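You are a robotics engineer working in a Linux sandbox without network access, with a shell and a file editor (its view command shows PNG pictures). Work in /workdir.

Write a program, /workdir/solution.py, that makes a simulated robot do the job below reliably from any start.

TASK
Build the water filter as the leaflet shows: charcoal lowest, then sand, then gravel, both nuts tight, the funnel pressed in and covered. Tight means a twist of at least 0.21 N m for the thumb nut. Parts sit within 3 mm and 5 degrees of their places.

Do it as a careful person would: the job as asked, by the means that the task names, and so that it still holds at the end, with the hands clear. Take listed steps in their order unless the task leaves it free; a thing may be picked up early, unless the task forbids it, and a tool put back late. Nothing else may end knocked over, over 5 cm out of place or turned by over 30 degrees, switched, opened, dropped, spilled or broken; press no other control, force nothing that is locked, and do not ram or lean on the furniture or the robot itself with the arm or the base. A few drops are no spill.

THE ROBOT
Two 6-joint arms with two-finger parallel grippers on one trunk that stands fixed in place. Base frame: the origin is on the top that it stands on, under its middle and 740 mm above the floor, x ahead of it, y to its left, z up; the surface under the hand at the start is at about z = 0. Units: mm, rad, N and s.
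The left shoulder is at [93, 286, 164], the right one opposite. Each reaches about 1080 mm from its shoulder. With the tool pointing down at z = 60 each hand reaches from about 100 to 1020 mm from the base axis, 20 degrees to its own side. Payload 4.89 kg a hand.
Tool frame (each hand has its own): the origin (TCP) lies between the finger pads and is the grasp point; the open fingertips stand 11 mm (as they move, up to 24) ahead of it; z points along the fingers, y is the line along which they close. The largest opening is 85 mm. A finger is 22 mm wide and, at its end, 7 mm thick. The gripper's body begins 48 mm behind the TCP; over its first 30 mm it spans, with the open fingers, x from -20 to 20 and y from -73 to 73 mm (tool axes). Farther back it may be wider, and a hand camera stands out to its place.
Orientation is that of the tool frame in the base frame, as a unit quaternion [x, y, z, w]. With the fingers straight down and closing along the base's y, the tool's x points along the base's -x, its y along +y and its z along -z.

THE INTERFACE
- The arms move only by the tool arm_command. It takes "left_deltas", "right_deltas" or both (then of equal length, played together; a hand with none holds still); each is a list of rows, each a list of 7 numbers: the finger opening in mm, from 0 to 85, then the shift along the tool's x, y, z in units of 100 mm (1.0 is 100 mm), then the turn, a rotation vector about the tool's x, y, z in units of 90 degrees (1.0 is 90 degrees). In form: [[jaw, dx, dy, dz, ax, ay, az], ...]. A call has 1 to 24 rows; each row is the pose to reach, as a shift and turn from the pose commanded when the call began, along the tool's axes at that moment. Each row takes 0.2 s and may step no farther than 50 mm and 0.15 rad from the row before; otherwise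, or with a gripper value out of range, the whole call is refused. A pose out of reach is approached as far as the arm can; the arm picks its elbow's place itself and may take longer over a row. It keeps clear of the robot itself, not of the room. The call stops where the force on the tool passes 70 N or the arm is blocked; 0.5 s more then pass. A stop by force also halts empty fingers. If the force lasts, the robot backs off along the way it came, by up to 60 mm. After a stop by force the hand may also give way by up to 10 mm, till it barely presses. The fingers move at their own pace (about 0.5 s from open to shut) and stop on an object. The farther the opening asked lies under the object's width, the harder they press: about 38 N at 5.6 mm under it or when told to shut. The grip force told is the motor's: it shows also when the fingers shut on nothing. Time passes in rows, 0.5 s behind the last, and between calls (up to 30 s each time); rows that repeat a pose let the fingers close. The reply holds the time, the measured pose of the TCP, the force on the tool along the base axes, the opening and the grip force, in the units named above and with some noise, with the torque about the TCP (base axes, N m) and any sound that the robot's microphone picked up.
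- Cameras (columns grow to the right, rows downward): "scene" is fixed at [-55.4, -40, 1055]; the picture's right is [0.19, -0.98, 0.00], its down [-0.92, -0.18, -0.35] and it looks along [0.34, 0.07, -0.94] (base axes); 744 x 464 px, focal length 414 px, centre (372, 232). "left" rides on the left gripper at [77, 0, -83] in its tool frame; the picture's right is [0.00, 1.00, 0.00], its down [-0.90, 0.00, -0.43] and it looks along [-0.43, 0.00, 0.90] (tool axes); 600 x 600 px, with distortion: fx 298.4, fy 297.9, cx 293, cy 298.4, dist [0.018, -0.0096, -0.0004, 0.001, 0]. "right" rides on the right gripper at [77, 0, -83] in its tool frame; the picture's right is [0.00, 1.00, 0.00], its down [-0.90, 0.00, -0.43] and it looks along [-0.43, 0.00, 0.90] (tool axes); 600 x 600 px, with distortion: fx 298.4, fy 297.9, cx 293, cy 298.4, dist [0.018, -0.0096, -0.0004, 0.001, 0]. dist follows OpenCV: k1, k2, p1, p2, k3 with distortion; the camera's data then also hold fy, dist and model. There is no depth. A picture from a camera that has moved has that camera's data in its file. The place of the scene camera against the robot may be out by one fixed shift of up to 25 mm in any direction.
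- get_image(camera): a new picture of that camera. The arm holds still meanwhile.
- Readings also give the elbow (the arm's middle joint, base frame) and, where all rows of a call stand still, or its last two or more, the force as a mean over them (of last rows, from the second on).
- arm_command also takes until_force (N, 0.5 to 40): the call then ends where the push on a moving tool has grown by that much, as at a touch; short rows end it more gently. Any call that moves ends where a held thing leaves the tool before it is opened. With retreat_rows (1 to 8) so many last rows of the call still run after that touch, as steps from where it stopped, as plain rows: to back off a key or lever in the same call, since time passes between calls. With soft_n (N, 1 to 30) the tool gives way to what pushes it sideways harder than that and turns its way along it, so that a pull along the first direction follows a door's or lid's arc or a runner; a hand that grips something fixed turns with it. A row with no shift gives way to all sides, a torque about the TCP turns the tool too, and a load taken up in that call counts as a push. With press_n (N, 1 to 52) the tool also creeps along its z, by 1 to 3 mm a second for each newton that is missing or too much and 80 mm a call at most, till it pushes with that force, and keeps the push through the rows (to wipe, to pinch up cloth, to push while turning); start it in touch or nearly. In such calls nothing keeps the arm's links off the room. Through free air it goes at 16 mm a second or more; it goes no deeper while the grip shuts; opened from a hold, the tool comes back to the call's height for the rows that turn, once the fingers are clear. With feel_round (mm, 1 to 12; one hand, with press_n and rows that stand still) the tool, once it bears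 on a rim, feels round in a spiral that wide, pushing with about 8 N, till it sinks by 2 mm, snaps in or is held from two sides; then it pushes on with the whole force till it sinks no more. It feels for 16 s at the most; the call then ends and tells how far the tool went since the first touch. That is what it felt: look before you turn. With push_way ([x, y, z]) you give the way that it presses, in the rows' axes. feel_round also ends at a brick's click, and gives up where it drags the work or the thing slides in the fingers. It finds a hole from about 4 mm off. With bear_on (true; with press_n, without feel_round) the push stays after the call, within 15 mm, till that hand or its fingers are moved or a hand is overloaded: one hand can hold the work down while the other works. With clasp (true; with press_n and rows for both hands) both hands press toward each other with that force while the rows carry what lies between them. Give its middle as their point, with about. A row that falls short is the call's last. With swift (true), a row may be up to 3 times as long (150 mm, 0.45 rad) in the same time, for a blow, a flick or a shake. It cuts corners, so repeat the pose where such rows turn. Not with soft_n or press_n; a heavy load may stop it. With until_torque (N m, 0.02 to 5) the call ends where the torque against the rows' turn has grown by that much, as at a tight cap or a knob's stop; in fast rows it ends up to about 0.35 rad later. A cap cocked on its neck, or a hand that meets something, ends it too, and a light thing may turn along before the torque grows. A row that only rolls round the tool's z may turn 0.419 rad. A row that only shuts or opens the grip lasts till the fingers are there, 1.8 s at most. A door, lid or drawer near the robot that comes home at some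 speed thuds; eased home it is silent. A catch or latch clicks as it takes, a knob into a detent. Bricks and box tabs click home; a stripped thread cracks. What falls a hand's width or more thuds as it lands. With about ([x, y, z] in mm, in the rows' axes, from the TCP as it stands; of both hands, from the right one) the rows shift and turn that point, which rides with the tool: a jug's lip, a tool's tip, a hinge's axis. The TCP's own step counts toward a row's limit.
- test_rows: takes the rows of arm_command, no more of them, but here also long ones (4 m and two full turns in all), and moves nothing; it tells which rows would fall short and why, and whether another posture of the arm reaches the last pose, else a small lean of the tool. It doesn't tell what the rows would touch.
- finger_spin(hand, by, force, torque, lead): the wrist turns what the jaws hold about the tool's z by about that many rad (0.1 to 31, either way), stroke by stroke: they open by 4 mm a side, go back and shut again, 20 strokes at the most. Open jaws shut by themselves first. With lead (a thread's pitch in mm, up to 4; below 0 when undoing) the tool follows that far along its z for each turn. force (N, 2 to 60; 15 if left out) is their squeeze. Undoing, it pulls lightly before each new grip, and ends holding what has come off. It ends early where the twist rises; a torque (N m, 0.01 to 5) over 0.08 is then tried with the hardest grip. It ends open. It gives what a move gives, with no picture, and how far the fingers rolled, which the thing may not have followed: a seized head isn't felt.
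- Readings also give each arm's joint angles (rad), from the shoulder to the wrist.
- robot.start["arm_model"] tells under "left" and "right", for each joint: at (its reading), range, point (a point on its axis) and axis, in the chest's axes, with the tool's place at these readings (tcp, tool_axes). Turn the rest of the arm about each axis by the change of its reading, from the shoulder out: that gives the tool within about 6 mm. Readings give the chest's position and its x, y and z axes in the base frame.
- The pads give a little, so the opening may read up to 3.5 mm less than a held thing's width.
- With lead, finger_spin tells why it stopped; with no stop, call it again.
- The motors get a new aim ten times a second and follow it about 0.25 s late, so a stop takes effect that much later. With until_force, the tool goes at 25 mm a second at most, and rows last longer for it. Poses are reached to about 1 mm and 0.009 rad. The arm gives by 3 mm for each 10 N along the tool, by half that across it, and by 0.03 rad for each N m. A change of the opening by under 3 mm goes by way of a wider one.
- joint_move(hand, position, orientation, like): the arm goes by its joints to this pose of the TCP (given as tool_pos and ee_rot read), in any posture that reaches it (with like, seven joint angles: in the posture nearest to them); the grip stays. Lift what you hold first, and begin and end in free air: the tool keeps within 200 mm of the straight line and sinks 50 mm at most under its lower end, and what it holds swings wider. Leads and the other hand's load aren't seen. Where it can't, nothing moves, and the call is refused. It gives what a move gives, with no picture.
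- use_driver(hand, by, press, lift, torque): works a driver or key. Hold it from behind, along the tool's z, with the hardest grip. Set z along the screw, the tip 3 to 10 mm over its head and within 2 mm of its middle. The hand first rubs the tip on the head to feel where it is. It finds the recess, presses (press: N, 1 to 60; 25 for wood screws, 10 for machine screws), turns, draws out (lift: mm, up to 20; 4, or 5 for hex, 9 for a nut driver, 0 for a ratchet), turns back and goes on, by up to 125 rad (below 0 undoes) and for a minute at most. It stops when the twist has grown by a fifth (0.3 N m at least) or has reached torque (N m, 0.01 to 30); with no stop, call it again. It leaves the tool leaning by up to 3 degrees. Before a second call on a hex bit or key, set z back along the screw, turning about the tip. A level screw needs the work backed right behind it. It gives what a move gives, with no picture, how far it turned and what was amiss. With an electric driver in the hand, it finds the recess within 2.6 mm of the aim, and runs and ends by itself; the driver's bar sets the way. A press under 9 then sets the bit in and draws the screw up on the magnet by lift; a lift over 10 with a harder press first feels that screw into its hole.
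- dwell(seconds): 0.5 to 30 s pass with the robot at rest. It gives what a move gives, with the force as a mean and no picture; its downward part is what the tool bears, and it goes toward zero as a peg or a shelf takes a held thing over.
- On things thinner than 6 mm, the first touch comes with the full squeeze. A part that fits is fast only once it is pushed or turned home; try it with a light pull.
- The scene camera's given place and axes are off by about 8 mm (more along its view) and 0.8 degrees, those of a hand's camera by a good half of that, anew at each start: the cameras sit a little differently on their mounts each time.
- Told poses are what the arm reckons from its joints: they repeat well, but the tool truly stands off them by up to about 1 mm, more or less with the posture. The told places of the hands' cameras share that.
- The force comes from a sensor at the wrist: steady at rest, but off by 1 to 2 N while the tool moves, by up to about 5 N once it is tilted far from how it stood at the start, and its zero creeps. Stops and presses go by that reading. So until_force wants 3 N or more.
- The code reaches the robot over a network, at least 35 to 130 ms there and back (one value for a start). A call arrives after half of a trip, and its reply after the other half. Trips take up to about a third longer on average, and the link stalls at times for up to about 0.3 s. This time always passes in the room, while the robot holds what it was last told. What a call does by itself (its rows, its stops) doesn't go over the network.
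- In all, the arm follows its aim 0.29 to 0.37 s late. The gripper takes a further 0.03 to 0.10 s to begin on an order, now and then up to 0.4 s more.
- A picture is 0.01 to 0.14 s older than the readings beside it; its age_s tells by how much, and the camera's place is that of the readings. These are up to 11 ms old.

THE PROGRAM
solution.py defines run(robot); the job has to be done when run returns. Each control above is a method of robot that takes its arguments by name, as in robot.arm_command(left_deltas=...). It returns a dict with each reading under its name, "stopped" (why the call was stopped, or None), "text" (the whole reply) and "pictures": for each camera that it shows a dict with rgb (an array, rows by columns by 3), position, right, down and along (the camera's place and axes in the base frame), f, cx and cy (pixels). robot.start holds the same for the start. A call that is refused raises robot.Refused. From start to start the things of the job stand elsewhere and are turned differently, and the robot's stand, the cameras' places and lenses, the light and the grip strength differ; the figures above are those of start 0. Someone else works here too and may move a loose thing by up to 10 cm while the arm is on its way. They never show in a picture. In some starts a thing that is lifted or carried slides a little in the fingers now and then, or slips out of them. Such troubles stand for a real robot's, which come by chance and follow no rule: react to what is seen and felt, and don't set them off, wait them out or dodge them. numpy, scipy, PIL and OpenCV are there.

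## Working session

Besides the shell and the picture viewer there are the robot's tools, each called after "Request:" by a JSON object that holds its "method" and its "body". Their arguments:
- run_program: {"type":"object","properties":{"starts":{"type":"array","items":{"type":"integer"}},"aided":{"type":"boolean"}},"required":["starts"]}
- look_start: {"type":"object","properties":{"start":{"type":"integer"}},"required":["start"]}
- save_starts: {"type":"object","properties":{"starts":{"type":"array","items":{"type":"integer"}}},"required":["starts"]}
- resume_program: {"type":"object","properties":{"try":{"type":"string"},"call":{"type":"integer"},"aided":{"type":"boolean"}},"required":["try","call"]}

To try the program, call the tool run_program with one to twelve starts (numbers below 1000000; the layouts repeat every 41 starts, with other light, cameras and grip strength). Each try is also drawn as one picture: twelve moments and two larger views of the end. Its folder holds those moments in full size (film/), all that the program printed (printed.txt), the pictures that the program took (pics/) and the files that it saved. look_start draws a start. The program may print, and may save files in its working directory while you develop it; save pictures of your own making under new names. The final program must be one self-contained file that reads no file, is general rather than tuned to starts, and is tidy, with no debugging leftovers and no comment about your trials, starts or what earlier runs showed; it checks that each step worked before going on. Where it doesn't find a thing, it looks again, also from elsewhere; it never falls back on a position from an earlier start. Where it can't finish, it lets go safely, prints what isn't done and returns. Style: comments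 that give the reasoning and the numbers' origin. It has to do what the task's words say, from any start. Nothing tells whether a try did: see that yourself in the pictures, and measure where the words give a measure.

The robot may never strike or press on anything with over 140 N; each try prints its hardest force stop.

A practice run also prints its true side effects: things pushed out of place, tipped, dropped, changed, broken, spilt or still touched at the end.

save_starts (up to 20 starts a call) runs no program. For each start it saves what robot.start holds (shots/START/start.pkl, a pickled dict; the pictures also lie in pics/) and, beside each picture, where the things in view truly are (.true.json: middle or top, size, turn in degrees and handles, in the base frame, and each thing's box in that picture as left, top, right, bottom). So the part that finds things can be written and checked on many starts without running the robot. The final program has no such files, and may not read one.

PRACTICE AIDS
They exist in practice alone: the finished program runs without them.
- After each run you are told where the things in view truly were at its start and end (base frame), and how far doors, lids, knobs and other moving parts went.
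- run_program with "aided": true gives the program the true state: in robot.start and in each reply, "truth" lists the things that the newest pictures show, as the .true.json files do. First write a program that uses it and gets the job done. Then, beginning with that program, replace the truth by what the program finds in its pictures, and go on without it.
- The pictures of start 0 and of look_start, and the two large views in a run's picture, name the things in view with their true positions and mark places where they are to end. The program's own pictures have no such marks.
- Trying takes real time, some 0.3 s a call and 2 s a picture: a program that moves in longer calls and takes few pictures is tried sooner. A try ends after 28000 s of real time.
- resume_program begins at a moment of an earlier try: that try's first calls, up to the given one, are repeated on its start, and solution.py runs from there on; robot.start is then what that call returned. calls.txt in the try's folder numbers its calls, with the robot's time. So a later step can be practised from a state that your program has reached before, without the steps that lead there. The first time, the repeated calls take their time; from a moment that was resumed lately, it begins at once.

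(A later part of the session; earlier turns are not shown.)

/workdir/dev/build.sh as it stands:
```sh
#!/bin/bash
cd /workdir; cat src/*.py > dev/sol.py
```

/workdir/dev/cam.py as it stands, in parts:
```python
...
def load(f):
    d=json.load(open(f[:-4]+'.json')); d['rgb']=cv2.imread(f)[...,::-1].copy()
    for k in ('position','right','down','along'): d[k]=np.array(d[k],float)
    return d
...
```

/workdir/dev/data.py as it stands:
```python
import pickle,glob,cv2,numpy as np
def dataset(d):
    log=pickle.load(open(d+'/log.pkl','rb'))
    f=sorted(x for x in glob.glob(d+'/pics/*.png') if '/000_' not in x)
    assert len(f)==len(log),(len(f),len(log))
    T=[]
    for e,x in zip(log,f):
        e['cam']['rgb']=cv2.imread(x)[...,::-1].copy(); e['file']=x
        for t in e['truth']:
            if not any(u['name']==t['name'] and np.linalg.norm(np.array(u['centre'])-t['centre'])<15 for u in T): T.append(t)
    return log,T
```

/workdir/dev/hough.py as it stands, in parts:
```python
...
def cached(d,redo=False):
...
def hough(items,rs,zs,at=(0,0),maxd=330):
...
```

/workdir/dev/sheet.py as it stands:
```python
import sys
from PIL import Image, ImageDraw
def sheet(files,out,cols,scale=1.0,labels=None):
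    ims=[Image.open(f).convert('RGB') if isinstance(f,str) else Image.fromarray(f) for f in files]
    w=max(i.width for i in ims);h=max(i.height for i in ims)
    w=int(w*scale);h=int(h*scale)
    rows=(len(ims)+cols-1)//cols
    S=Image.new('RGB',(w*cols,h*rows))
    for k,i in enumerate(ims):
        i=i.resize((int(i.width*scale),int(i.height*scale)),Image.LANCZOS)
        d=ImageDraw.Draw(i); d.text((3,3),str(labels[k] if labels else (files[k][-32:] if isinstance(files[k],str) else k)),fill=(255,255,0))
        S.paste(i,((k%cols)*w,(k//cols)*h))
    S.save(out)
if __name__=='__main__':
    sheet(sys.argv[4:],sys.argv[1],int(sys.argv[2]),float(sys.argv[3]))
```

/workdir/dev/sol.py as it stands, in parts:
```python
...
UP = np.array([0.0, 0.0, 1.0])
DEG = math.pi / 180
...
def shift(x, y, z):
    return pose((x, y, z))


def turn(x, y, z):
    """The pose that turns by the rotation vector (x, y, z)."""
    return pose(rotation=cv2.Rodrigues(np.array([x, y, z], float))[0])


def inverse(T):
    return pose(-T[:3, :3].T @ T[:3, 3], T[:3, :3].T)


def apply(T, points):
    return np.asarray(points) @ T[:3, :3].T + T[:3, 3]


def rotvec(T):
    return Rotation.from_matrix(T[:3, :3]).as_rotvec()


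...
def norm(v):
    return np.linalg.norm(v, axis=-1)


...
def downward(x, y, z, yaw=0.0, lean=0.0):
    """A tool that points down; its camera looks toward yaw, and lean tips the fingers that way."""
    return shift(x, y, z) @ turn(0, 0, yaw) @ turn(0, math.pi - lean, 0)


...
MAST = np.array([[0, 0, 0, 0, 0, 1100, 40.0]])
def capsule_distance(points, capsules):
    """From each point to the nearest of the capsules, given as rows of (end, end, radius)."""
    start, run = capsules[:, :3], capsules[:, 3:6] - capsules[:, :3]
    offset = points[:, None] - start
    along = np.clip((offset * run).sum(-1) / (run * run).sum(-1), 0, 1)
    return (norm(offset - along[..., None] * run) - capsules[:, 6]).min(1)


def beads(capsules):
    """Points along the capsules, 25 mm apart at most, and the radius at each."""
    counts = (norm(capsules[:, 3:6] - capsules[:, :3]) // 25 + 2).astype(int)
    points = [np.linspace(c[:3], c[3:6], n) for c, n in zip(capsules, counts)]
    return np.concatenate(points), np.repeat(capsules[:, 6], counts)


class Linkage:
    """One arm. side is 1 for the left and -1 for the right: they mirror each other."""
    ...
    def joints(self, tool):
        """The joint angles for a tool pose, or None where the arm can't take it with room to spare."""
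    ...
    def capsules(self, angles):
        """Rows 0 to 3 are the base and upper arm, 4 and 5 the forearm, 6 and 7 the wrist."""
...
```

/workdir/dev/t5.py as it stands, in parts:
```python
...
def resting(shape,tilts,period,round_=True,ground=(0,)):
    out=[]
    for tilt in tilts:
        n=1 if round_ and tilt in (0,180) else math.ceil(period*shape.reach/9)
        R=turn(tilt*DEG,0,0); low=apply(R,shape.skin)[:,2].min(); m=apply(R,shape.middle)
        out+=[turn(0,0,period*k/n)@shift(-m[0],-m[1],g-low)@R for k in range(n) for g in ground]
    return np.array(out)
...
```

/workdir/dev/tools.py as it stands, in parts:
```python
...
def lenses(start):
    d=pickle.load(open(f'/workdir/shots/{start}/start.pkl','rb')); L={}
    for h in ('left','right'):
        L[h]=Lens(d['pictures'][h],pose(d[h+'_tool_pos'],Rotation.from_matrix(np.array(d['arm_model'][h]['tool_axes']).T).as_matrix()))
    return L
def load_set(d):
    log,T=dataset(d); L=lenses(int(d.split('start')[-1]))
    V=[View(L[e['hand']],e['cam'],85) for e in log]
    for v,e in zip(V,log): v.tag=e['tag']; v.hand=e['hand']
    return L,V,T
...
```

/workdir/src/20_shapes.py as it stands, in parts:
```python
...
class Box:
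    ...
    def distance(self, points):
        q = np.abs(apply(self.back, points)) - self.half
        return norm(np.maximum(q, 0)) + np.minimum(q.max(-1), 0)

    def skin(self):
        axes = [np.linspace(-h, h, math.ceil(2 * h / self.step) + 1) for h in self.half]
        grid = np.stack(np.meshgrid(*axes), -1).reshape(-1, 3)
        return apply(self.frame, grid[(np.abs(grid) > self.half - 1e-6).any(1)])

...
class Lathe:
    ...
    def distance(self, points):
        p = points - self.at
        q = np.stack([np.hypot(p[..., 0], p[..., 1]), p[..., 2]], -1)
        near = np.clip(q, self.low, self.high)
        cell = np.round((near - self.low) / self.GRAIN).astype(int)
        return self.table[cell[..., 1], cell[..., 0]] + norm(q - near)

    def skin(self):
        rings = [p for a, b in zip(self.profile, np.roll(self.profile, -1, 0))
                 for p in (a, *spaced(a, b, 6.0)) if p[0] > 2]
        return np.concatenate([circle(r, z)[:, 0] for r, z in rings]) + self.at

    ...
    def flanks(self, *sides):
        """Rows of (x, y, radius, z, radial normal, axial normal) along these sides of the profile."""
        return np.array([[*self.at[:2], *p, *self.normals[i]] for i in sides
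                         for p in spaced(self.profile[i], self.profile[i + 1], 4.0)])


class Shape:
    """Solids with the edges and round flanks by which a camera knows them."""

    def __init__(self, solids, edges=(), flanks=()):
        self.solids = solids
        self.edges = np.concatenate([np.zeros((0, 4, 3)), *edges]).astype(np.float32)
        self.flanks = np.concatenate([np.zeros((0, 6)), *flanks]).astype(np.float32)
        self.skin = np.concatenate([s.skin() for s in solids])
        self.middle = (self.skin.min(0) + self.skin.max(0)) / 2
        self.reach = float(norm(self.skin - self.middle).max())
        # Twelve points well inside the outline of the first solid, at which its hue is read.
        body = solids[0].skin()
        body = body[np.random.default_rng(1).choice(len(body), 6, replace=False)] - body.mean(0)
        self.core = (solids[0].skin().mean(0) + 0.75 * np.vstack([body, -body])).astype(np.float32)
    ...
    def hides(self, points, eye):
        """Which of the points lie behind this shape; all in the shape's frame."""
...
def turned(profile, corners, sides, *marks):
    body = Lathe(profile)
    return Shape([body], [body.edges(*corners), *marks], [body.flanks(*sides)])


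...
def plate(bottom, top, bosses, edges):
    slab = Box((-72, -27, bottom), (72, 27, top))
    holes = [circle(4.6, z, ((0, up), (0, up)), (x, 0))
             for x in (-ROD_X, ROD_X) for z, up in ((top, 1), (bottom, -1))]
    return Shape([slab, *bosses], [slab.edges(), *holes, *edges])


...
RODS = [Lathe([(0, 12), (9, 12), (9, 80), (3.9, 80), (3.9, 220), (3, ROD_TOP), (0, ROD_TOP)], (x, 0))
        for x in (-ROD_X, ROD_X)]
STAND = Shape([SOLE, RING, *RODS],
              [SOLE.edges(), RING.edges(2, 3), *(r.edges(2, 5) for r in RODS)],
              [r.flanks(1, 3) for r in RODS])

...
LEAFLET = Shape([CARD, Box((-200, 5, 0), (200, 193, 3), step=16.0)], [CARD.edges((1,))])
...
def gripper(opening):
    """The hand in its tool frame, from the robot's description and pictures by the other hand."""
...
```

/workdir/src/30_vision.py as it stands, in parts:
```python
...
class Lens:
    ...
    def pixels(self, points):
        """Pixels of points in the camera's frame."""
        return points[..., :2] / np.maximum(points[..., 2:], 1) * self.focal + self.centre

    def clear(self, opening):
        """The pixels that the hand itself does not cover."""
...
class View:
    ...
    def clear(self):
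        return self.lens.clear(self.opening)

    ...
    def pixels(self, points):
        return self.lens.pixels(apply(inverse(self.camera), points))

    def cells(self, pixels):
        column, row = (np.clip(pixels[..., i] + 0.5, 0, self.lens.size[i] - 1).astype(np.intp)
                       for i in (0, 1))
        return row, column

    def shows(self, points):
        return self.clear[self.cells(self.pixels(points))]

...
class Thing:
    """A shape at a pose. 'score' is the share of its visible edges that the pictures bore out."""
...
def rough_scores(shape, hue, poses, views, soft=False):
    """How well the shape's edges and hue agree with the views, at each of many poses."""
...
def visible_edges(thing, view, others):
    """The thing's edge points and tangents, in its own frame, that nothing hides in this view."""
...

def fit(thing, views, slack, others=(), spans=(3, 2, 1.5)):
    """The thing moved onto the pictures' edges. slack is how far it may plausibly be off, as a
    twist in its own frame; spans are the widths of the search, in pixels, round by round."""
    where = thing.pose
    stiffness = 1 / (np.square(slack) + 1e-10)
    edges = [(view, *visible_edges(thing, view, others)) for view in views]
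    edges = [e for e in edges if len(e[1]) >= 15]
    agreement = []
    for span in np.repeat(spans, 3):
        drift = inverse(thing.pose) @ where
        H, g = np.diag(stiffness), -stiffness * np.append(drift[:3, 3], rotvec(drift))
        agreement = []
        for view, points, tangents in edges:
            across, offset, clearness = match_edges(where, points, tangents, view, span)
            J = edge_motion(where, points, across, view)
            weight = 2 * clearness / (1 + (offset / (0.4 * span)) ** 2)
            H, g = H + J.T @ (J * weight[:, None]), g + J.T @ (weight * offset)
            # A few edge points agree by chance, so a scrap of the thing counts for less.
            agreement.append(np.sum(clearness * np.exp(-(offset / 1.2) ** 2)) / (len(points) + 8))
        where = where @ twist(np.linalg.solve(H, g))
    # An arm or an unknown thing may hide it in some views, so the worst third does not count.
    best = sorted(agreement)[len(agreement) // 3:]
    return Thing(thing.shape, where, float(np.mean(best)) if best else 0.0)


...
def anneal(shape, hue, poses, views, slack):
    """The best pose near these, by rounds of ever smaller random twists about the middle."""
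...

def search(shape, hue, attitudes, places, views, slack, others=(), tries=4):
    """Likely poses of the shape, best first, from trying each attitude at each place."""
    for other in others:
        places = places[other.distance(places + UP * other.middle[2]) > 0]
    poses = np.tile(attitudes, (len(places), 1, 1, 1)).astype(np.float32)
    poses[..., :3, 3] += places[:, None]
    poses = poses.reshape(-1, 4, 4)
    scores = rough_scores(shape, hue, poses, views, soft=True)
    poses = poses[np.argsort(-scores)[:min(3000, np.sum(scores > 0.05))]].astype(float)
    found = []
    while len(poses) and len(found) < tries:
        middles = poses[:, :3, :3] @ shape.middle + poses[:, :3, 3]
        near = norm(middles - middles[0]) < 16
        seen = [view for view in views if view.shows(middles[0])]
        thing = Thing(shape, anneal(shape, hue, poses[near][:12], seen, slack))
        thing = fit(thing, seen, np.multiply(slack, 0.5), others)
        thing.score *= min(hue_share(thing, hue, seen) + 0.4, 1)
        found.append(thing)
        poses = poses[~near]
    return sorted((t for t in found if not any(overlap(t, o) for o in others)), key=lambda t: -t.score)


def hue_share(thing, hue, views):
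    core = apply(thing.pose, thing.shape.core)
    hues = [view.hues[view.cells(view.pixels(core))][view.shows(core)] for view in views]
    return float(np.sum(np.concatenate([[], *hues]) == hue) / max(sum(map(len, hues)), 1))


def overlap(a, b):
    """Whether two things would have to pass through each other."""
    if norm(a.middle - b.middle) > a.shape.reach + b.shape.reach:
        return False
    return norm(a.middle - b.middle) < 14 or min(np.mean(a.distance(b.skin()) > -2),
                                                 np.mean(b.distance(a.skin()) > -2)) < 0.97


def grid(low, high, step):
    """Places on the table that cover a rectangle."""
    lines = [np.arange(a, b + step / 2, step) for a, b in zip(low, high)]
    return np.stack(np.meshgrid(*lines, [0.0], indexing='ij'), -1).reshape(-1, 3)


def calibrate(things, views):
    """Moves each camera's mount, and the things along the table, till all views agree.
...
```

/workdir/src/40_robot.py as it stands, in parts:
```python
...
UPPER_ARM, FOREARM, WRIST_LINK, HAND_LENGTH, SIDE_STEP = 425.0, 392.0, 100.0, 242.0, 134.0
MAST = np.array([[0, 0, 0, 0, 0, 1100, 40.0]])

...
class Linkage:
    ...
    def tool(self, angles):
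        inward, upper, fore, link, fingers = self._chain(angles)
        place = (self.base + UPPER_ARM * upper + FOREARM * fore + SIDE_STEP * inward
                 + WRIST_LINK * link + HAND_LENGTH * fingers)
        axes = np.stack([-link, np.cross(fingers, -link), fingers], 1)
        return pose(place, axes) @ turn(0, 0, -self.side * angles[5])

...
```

```bash
cd /workdir && python - <<'EOF'
s=open('src/40_robot.py').read()
s=s.replace("MAST = np.array([[0, 0, 0, 0, 0, 1100, 40.0]])","MAST = np.array([[0, 0, 0, 0, 0, 50, 48.0], [-15, 0, 100, -166, 0, 800, 28.0]])")
open('src/40_robot.py','w').write(s)
EOF
bash dev/build.sh; cat > dev/t3.py <<'EOF'
from tools import *
np.set_printoptions(precision=2,suppress=True,linewidth=200)
for st in (0,7,22):
    L,V,T=load_set(f'runs/010_start{st}')
    for h,s in (('left',1),('right',-1)):
        vs=[v for v in V if v.hand==h and v.tag=='survey']
        for v,(x,y,z,yaw,p) in zip(vs,((500,400,340,0,-0.25),(480,130,340,-40,-0.25),(400,120,340,80,-0.25),(230,60,340,100,-0.1),(260,200,340,-80,-0.25))):
            c=downward(x,s*y,z,s*yaw*DEG,p); print(st,h,v.tool[:3,3]-c[:3,3],1000*rotvec(v.tool@inverse(c)))
        for v in V:
            if v.hand==h and v.tag!='survey': print('    ',v.tag,v.tool[:3,3],1000*v.tool[:2,2])
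EOF
python dev/t3.py | head -60; cat runs/011_start31/printed.txt | tail -22; cat runs/008_start35/printed.txt | head -70
```

```text
0 left [ 0.12  0.   -0.59] [ 3.92 -0.23 -0.64]
0 left [-0.8  -0.84  0.09] [ 0.03 -2.2   1.01]
0 left [-0.56  1.35  0.09] [ 3.23 -1.81 -4.01]
0 left [-0.77  1.85  0.19] [ 1.03  2.39 -0.99]
0 left [-0.99 -0.33 -0.08] [3.23 1.05 1.14]
     stand [358.49 -70.51 275.51] [ 0.56 -2.47]
     stand [359.14 -68.86 275.15] [-0.43  4.25]
     spout plate [368.9  432.16 135.67] [ 4.61 -2.26]
0 right [ 0.04  0.36 -0.22] [-3.33  1.33 -1.89]
0 right [-0.7   0.77 -0.56] [0.49 0.74 1.25]
0 right [-0.85 -1.04 -0.05] [-4.06  2.4   2.78]
0 right [-0.74 -1.16 -0.08] [ 0.75 -2.29 -0.3 ]
0 right [-0.56  0.57  0.13] [-0.31  0.55 -2.89]
     stand [359.37 -69.3  275.33] [-1.27  0.05]
     stand [359.26 -70.5  275.21] [-3.68 -3.27]
     thumb nut [ 380.82 -254.11  135.41] [1.28 0.13]
     funnel lid [ 272.65 -237.32  135.04] [ 1.69 -0.08]
7 left [ 0.6  -0.16 -0.21] [-2.69  2.84  3.01]
7 left [-0.1  -0.29 -0.35] [ 3.1  -0.62  1.01]
7 left [0.82 1.45 0.5 ] [ 2.28 -3.56 -1.67]
7 left [0.64 2.24 0.11] [ 2.32 -1.91 -1.9 ]
7 left [-1.25  0.28 -0.04] [-2.52  1.79 -3.2 ]
     stand [ 346.64 -144.35  275.58] [ 2.99 -0.75]
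     stand [ 345.83 -142.22  275.28] [-3.74 -2.  ]
     top plate [224.34 208.28 135.34] [-0.36 -0.7 ]
7 right [-0.01  0.37 -0.47] [ 0.39  0.21 -0.59]
7 right [-0.69  0.69  0.12] [-2.    1.33  2.25]
7 right [-1.25 -0.95  0.25] [-0.95  5.24 -1.23]
7 right [-1.95 -1.18 -0.13] [1.79 0.13 3.98]
7 right [-0.63  1.06  0.18] [ 0.45 -1.5  -0.65]
     stand [ 346.78 -143.91  275.34] [ 0.63 -0.08]
     stand [ 345.15 -143.66  275.64] [-3.32 -0.19]
22 left [ 0.21 -0.05 -0.29] [-1.39 -2.47  0.18]
22 left [0.41 0.23 0.45] [-4.55 -2.73 -0.89]
22 left [-0.28 -0.75  0.32] [-1.59 -3.07 -1.15]
22 left [ 0.15 -0.61  0.65] [ 4.17  3.44 -1.8 ]
22 left [1.1  0.06 0.25] [-1.43  0.41 -1.32]
     stand [271.82 -38.52 275.53] [ 0.47 -0.1 ]
     stand [273.36 -39.92 275.49] [-5.15  1.07]
     top plate [236.64 223.84 135.16] [-1.79 -4.58]
22 right [-0.37  0.4   0.23] [-3.85 -0.99 -0.76]
22 right [-0.81  0.21  0.26] [-2.38  0.68 -0.08]
22 right [-0.65  0.14  0.39] [-2.21  0.28 -0.89]
22 right [-0.59 -0.05  0.59] [ 2.36  4.11 -1.11]
22 right [-0.36 -0.62  0.82] [ 2.59 -0.57  1.52]
     stand [271.58 -38.91 275.34] [ 2.83 -0.81]
     stand [272.03 -38.3  276.01] [-6.21  1.64]
     steel cup [ 291.4  -270.35  135.7 ] [1.05 4.55]
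     funnel lid [ 376.65 -302.41  135.54] [0.38 1.51]
40 [-0.7, -0.225, 0.0, 1.501, 1.274, 1.569, -0.007] [-7.9, -354.0, 578.0]
40 [-0.696, -0.358, 0.0, 1.454, 1.098, 1.573, -0.005] [-50.0, -319.1, 562.2]
150 [-2.611, -0.354, 0.0, 1.449, 1.093, 1.573, 0.009] [189.8, -351.1, 562.8]
59.5 [329.5 200.3 300.3]
60.6 [329.7 200.  300.4]
61.6 [329.7 200.  300.5]
62.7 [329.7 200.  300.5]
63.7 [329.7 200.  300.5]
69.2 [299.5   0.6 400.4]
70.2 [299.5   0.6 400.3]
71.3 [299.5   0.6 400.3]
72.3 [299.5   0.6 400.3]
73.4 [299.5   0.6 400.3]
steel cup [  98. -178.   26.] [98.0, -178.0, 26.0]
gripped [  97.3 -177.7   56.4] F [-0.1  0.5  1.4] T [-0.11, -0.02, 0.0] w 53.9 27.5 []
STOP stopped in row 12 (right hand): the held thing left the tool; the commanded pose is now th
STOP stopped in row 3 (right hand): the force on the tool changed by as much as was asked; the 
touch [333.9 -35.6  87.1] F [0.3 0.1 1.8] T [-0.03, 0.05, -0.01] w 40.0 0.0 ["stopped in row 3 (right hand): the force on the tool changed by as much as was asked; the commanded pose now lies on the row's line, as far along as the tool got"]
press 10 [334.1 -35.4  86.8] F [-1.4  0.2 10.7] T [0.02, 0.06, 0.0] w 40.9 1.5 []
   truth steel cup [334.0, -36.0, 38.0] -78.0 0 [12.0, 64.0]
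   truth filter stand [334.0, -36.0, 111.0] -64.0 0 [0.0, 223.0]
spout plate [145. 179.  12.] [145.0, 179.0, 12.0]
gripped [137.3 181.5  27.9] F [-0.7  0.1  0.2] T [0.0, -0.08, 0.02] w 53.9 27.8 []
STOP stopped in row 16 (left hand): the force on the tool changed by as much as was asked; the 
touch [330.8 -28.9 113.3] F [-0.7  0.7  1.5] T [0.05, -0.03, 0.02] w 53.9 28.1 ["stopped in row 16 (left hand): the force on the tool changed by as much as was asked; the commanded pose now lies on the row's line, as far along as the tool got"]
   truth spout plate [334.0, -36.0, 98.0] -64.0 0 [85.0, 110.0]
   truth filter stand [334.0, -36.0, 111.0] -64.0 0 [0.0, 223.0]
   truth spout plate [334.0, -36.0, 83.0] -64.0 0 [71.0, 95.0]
   truth filter stand [334.0, -36.0, 111.0] -64.0 0 [0.0, 223.0]
charcoal cartridge [165.  80.  22.] [165.0, 80.0, 22.0]
gripped [164.8  79.8  39.9] F [0.1 0.4 1.9] T [-0.04, -0.01, 0.0] w 51.1 28.1 []
STOP stopped in row 7 (right hand): the force on the tool changed by as much as was asked; the 
touch [333.8 -35.9 128. ] F [0.9 0.1 1.2] T [0.03, 0.11, 0.0] w 51.1 27.5 ["stopped in row 7 (right hand): the force on the tool changed by as much as was asked; the commanded pose now lies on the row's line, as far along as the tool got"]
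press 10 [333.9 -35.8 127.9] F [-0.8 -2.2 10.7] T [0.07, 0.21, 0.03] w 51.1 28.1 []
press 25 [334.  -35.8 127.9] F [-3.1 -0.8 23.2] T [-0.05, 0.25, 0.0] w 51.1 28.2 []
SHORT right [334. -36. 158.] [333.9 -36.  148.2] 0.0 []
   truth charcoal cartridge [335.0, -36.0, 110.0] -101.0 0 [88.0, 131.0]
   truth filter stand [334.0, -36.0, 111.0] -64.0 0 [0.0, 223.0]
sand cartridge [ 351. -190.   22.] [351.0, -190.0, 22.0]
gripped [ 350.3 -190.6   43.8] F [-0.1  0.1  2.4] T [-0.01, -0.02, 0.01] w 52.1 27.6 []
STOP stopped in row 7 (right hand): the force on the tool changed by as much as was asked; the 
touch [334.3 -36.  167.7] F [0.8 0.6 1.9] T [-0.06, 0.09, 0.0] w 52.1 27.6 ["stopped in row 7 (right hand): the force on the tool changed by as much as was asked; the commanded pose now lies on the row's line, as far along as the tool got"]
press 10 [334.4 -35.9 167.7] F [-0.5 -0.7  9. ] T [-0.07, 0.12, 0.0] w 52.1 27.5 []
press 25 [334.6 -35.7 167.6] F [-3.6 -2.8 23.9] T [-0.17, 0.13, -0.02] w 52.1 27.9 []
SHORT right [335. -36. 198.] [333.7 -36.4 187.8] 0.0 []
   truth sand cartridge [336.0, -37.0, 146.0] 20.0 0 [124.0, 167.0]
   truth filter stand [334.0, -36.0, 111.0] -64.0 0 [0.0, 223.0]
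gravel cartridge [ 297. -283.   22.] [297.0, -283.0, 22.0]
gripped [ 297.2 -282.7   43.3] F [0.3 0.2 0.9] T [-0.01, 0.05, 0.0] w 52.1 27.6 []
STOP stopped in row 8 (right hand): the force on the tool changed by as much as was asked; the 
touch [334.7 -35.6 203.6] F [-0.1  0.1  1.3] T [-0.04, -0.03, 0.02] w 52.1 27.6 ["stopped in row 8 (right hand): the force on the tool changed by as much as was asked; the commanded pose now lies on the row's line, as far along as the tool got"]
press 10 [334.8 -35.6 203.6] F [-0.6 -0.7  7.9] T [-0.04, 0.08, 0.01] w 52.1 28.2 []
press 25 [334.9 -35.6 203.5] F [-0.7 -0.5 22.1] T [-0.14, 0.18, -0.01] w 52.1 27.9 []
SHORT right [335. -36. 234.] [334.6 -35.4 223.7] 0.002 []
   truth gravel cartridge [335.0, -36.0, 182.0] 137.0 0 [160.0, 203.0]
   truth filter stand [334.0, -36.0, 111.0] -64.0 0 [0.0, 223.0]
```

```bash
cd /workdir
python - <<'EOF'
s=open('/workdir/src/30_vision.py').read()
a=s.index('def fit('); b=s.index('    agreement = []\n    for span')
s=s[:a]+'''def fit(thing, views, slack, others=(), spans=(3, 2, 1.5), riders=()):
    """The thing moved onto the pictures' edges. slack is how far it may plausibly be off, as a
    twist in its own frame; spans are the widths of the search, in pixels, round by round.
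    others may hide it; riders move with it and lend it their edges."""
    where = thing.pose
    stiffness = 1 / (np.square(slack) + 1e-10)
    edges = []
    for view in views:
        points, tangents = [], []
        for member in (thing, *riders):
            p, t = visible_edges(member, view, [o for o in (thing, *riders, *others) if o is not member])
            ride = inverse(thing.pose) @ member.pose
            points.append(apply(ride, p))
            tangents.append(t @ ride[:3, :3].T)
        if sum(map(len, points)) >= 15:
            edges.append((view, np.concatenate(points), np.concatenate(tangents)))
'''+s[b:]
a=s.index('def search('); b=s.index('def hue_share')
s=s[:a]+'''def resting(shape, tilts, grounds=(0,)):
    """Poses in which the shape rests at these tilts, its middle over the origin. The headings lie
    so close that its ends move 9 mm from one to the next."""
    poses = []
    for tilt, ground in itertools.product(tilts, grounds):
        tipped = turn(tilt * DEG, 0, 0)
        x, y, _ = apply(tipped, shape.middle)
        tipped = shift(-x, -y, ground - apply(tipped, shape.skin)[:, 2].min()) @ tipped
        period = shape.period if tilt % 180 == 0 else 2 * math.pi
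        count = max(1, math.ceil(period * shape.reach / 9))
        poses += [turn(0, 0, period * k / count) @ tipped for k in range(count)]
    return np.array(poses)


def search(shape, hue, attitudes, places, views, slack, others=(), tries=6):
    """Likely poses of the shape, best first, from trying each attitude at each place."""
    middles = places + UP * np.mean(attitudes[:, 2, :3] @ shape.middle + attitudes[:, 2, 3])
    if shape in (STAND, LEAFLET):
        middles = places + UP * apply(attitudes[0], shape.core.mean(0))[2]
    shown, matched = np.zeros((2, len(places)))
    for view in views:
        near_hue = cv2.dilate((view.hues == hue).astype(np.uint8), np.ones((25, 25), np.uint8))
        shown += view.shows(middles)
        matched += view.shows(middles) * near_hue[view.cells(view.pixels(middles))]
    places = places[matched > 0.55 * shown]
    poses = np.tile(attitudes.astype(np.float32), (len(places), 1, 1, 1))
    poses[..., :3, 3] += places[:, None]
    poses = poses.reshape(-1, 4, 4)
    for other in others:
        poses = poses[other.distance(poses[:, :3, :3] @ shape.core.mean(0) + poses[:, :3, 3]) > 3]
    scores = rough_scores(shape, hue, poses, views, soft=True)
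    poses = poses[np.argsort(-scores)[:min(5000, np.sum(scores > 0.05))]].astype(float)
    found = []
    for _ in range(tries):
        if not len(poses):
            break
        middles = poses[:, :3, :3] @ shape.middle + poses[:, :3, 3]
        alike = (norm(middles - middles[0]) < 0.3 * shape.reach + 8) & (poses[:, :3, 2] @ poses[0, :3, 2] > 0.85)
        if shape.period:
            alike &= np.abs(poses[:, :3, 0] @ poses[0, :3, 0]) > 0.95
        seen = [view for view in views if view.shows(apply(poses[0], shape.core)).mean() > 0.5]
        thing = Thing(shape, anneal(shape, hue, poses[alike][:12], seen, slack))
        thing = fit(thing, seen, np.multiply(slack, 0.5), others)
        thing.score *= min(hue_share(thing, hue, seen) + 0.4, 1)
        found.append(thing)
        poses = poses[~alike]
    kept = []
    for thing in sorted(found, key=lambda t: -t.score):
        if not any(overlap(thing, other) for other in (*kept, *others)):
            kept.append(thing)
    return kept


'''+s[b:]
open('/workdir/src/30_vision.py','w').write(s)
s=open('/workdir/src/20_shapes.py').read()
s=s.replace('''    """Solids with the edges and round flanks by which a camera knows them."""

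    def __init__(self, solids, edges=(), flanks=()):
        self.solids = solids
''','''    """Solids with the edges and round flanks by which a camera knows them. period is the turn
    about z after which it looks the same, 0 for a round thing."""

    def __init__(self, solids, edges=(), flanks=(), period=2 * math.pi):
        self.solids, self.period = solids, period
''')
s=s.replace("[body.flanks(*sides)])","[body.flanks(*sides)], period=0)").replace("[slab.edges(), *holes, *edges])","[slab.edges(), *holes, *edges], period=math.pi)").replace("[r.flanks(1, 3) for r in RODS])","[r.flanks(1, 3) for r in RODS], period=math.pi)")
open('/workdir/src/20_shapes.py','w').write(s)
EOF
bash dev/build.sh; cat > dev/t7.py <<'EOF'
from tools import *
np.set_printoptions(precision=2,suppress=True,linewidth=200)
d=pickle.load(open('shots/0/start.pkl','rb')); L=lenses(0)
K={h:Linkage(d['arm_model'][h],d['chest position'],s) for h,s in(('left',1),('right',-1))}
G=grid((20,-60),(620,580),30)+UP*15
G=G[(np.hypot(G[:,0]-60,G[:,1]-420)>110)&(np.hypot(G[:,0],G[:,1])>70)&~((G[:,0]>500)&(G[:,1]<200))]
leaf=Thing(LEAFLET,shift(500,0,0)@turn(0,0,-math.pi/2))
cands=[];k=K['left'];lens=L['left']
for x,y,yaw,lean in itertools.product(range(150,560,70),range(-50,660,70),range(-150,151,30),(-0.25,)):
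    T=downward(x,y,330,yaw*DEG,lean); q=k.joints(T)
    if q is None or abs(q[5])>2.7: continue
    C=k.capsules(q); hand=apply(T,gripper(85).skin[::4]); P,r=beads(C[5:]); PA,rA=beads(C[2:])
    if min(capsule_distance(hand,C[:4]).min(),(capsule_distance(P,C[:3])-r).min())<70 or min(capsule_distance(hand,MAST).min(),(capsule_distance(PA,MAST)-rA).min())<40 or hand[:,0].max()>630: continue
    cam=T@lens.mount; e=cam[:3,3]; p=apply(inverse(cam),G); px=lens.pixels(p)
    cl=cv2.erode(lens.clear(85).astype(np.uint8),np.ones((41,41),np.uint8),borderValue=0,borderType=cv2.BORDER_CONSTANT) if not cands else cl
    ok=cl[np.clip(px[:,1],0,599).astype(int),np.clip(px[:,0],0,599).astype(int)]>0
    ok&=(e[2]-15)/norm(e-G)>0.72
    for t in np.linspace(0.05,0.8,10): ok&=(capsule_distance(G+(e-G)*t,np.vstack([C[:5],MAST]))>10)
    ok&=~leaf.shape.hides(apply(inverse(leaf.pose),G),apply(inverse(leaf.pose),e))
    cands.append(((x,y,yaw),ok,q,e))
print(len(cands))
OK=np.array([c[1] for c in cands]); mid=(np.abs(G[:,1])<150)&(G[:,0]<450)
def value(I):
    n=OK[I].sum(0); ya=np.radians([cands[i][0][2] for i in I]); w=OK[I][:,mid].mean(1)
    spread=1-abs((w*np.exp(1j*ya)).sum())/w.sum()
    return -np.mean(np.exp(-0.9*(n*np.where(G[:,1]<60,1.6,1))))+0.02*spread+0.006*w.sum()
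rng=np.random.default_rng(0); best=None
for rep in range(4):
    I=list(rng.choice(len(cands),6))
    for it in range(3):
        for j in range(6): I[j]=max(range(len(cands)),key=lambda c:value(I[:j]+[c]+I[j+1:]))
    print(round(value(I),4),[(cands[i][0],round(cands[i][2][5],1),round(OK[i][mid].mean(),1)) for i in I],np.bincount(OK[I].sum(0)))
    if best is None or value(I)>value(best): best=list(I)
n=OK[best].sum(0)
for x in range(620,0,-30): print(x,''.join(str(n[(G[:,0]==x)&(G[:,1]==y)][0]) if ((G[:,0]==x)&(G[:,1]==y)).any() else ' ' for y in range(570,-61,-30)))
EOF
python dev/t7.py
```

```text
600
0.0214 [((290, 300, -90), np.float64(-1.4), np.float64(0.5)), ((360, 300, 150), np.float64(2.4), np.float64(0.8)), ((360, 300, 120), np.float64(1.8), np.float64(0.8)), ((290, 300, -150), np.float64(-2.5), np.float64(0.4)), ((290, 230, 0), np.float64(0.2), np.float64(0.8)), ((360, 160, -60), np.float64(-0.6), np.float64(0.9))] [  0   2  22  37  90 126 107]
0.0219 [((360, 300, -90), np.float64(-1.4), np.float64(0.4)), ((360, 160, -60), np.float64(-0.6), np.float64(0.9)), ((290, 230, 0), np.float64(0.2), np.float64(0.8)), ((290, 300, 150), np.float64(2.4), np.float64(0.9)), ((290, 230, 90), np.float64(1.6), np.float64(1.0)), ((290, 300, -90), np.float64(-1.4), np.float64(0.5))] [  0   2  16  44 108  93 121]
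0.0178 [((150, 90, -150), np.float64(-1.5), np.float64(1.0)), ((360, 230, 90), np.float64(1.6), np.float64(1.0)), ((290, 300, -90), np.float64(-1.4), np.float64(0.5)), ((360, 230, -60), np.float64(-0.7), np.float64(0.6)), ((360, 370, 120), np.float64(1.6), np.float64(0.5)), ((360, 300, 0), np.float64(-0.0), np.float64(0.8))] [  0   4  18  69  89 109  95]
0.0226 [((290, 300, 120), np.float64(1.7), np.float64(0.8)), ((290, 300, -150), np.float64(-2.5), np.float64(0.4)), ((290, 300, -90), np.float64(-1.4), np.float64(0.5)), ((290, 230, 90), np.float64(1.6), np.float64(1.0)), ((430, 230, -30), np.float64(-0.3), np.float64(0.7)), ((360, 160, -60), np.float64(-0.6), np.float64(0.9))] [  0   2  20  52  58 132 120]
620 2222443455564         
590 2334445455664         
560 2344455565666         
530 3445555556665         
500 4555555555665555543332
470 4455555555665555543332
440 3554555555665555543432
410 3555566666666555665433
380 3455566666666666666543
350 3445566666666666666644
320 3446666666666666555533
290 3555666666666655555432
260 3555666666666665555433
230 3445566666666665555433
200 3444466666666666555532
170 34444 5566666666555543
140 344     55665555554533
110 23       4555555555333
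80 22       4444555553332
50 22       334355543   2
20 12       12343443     
```

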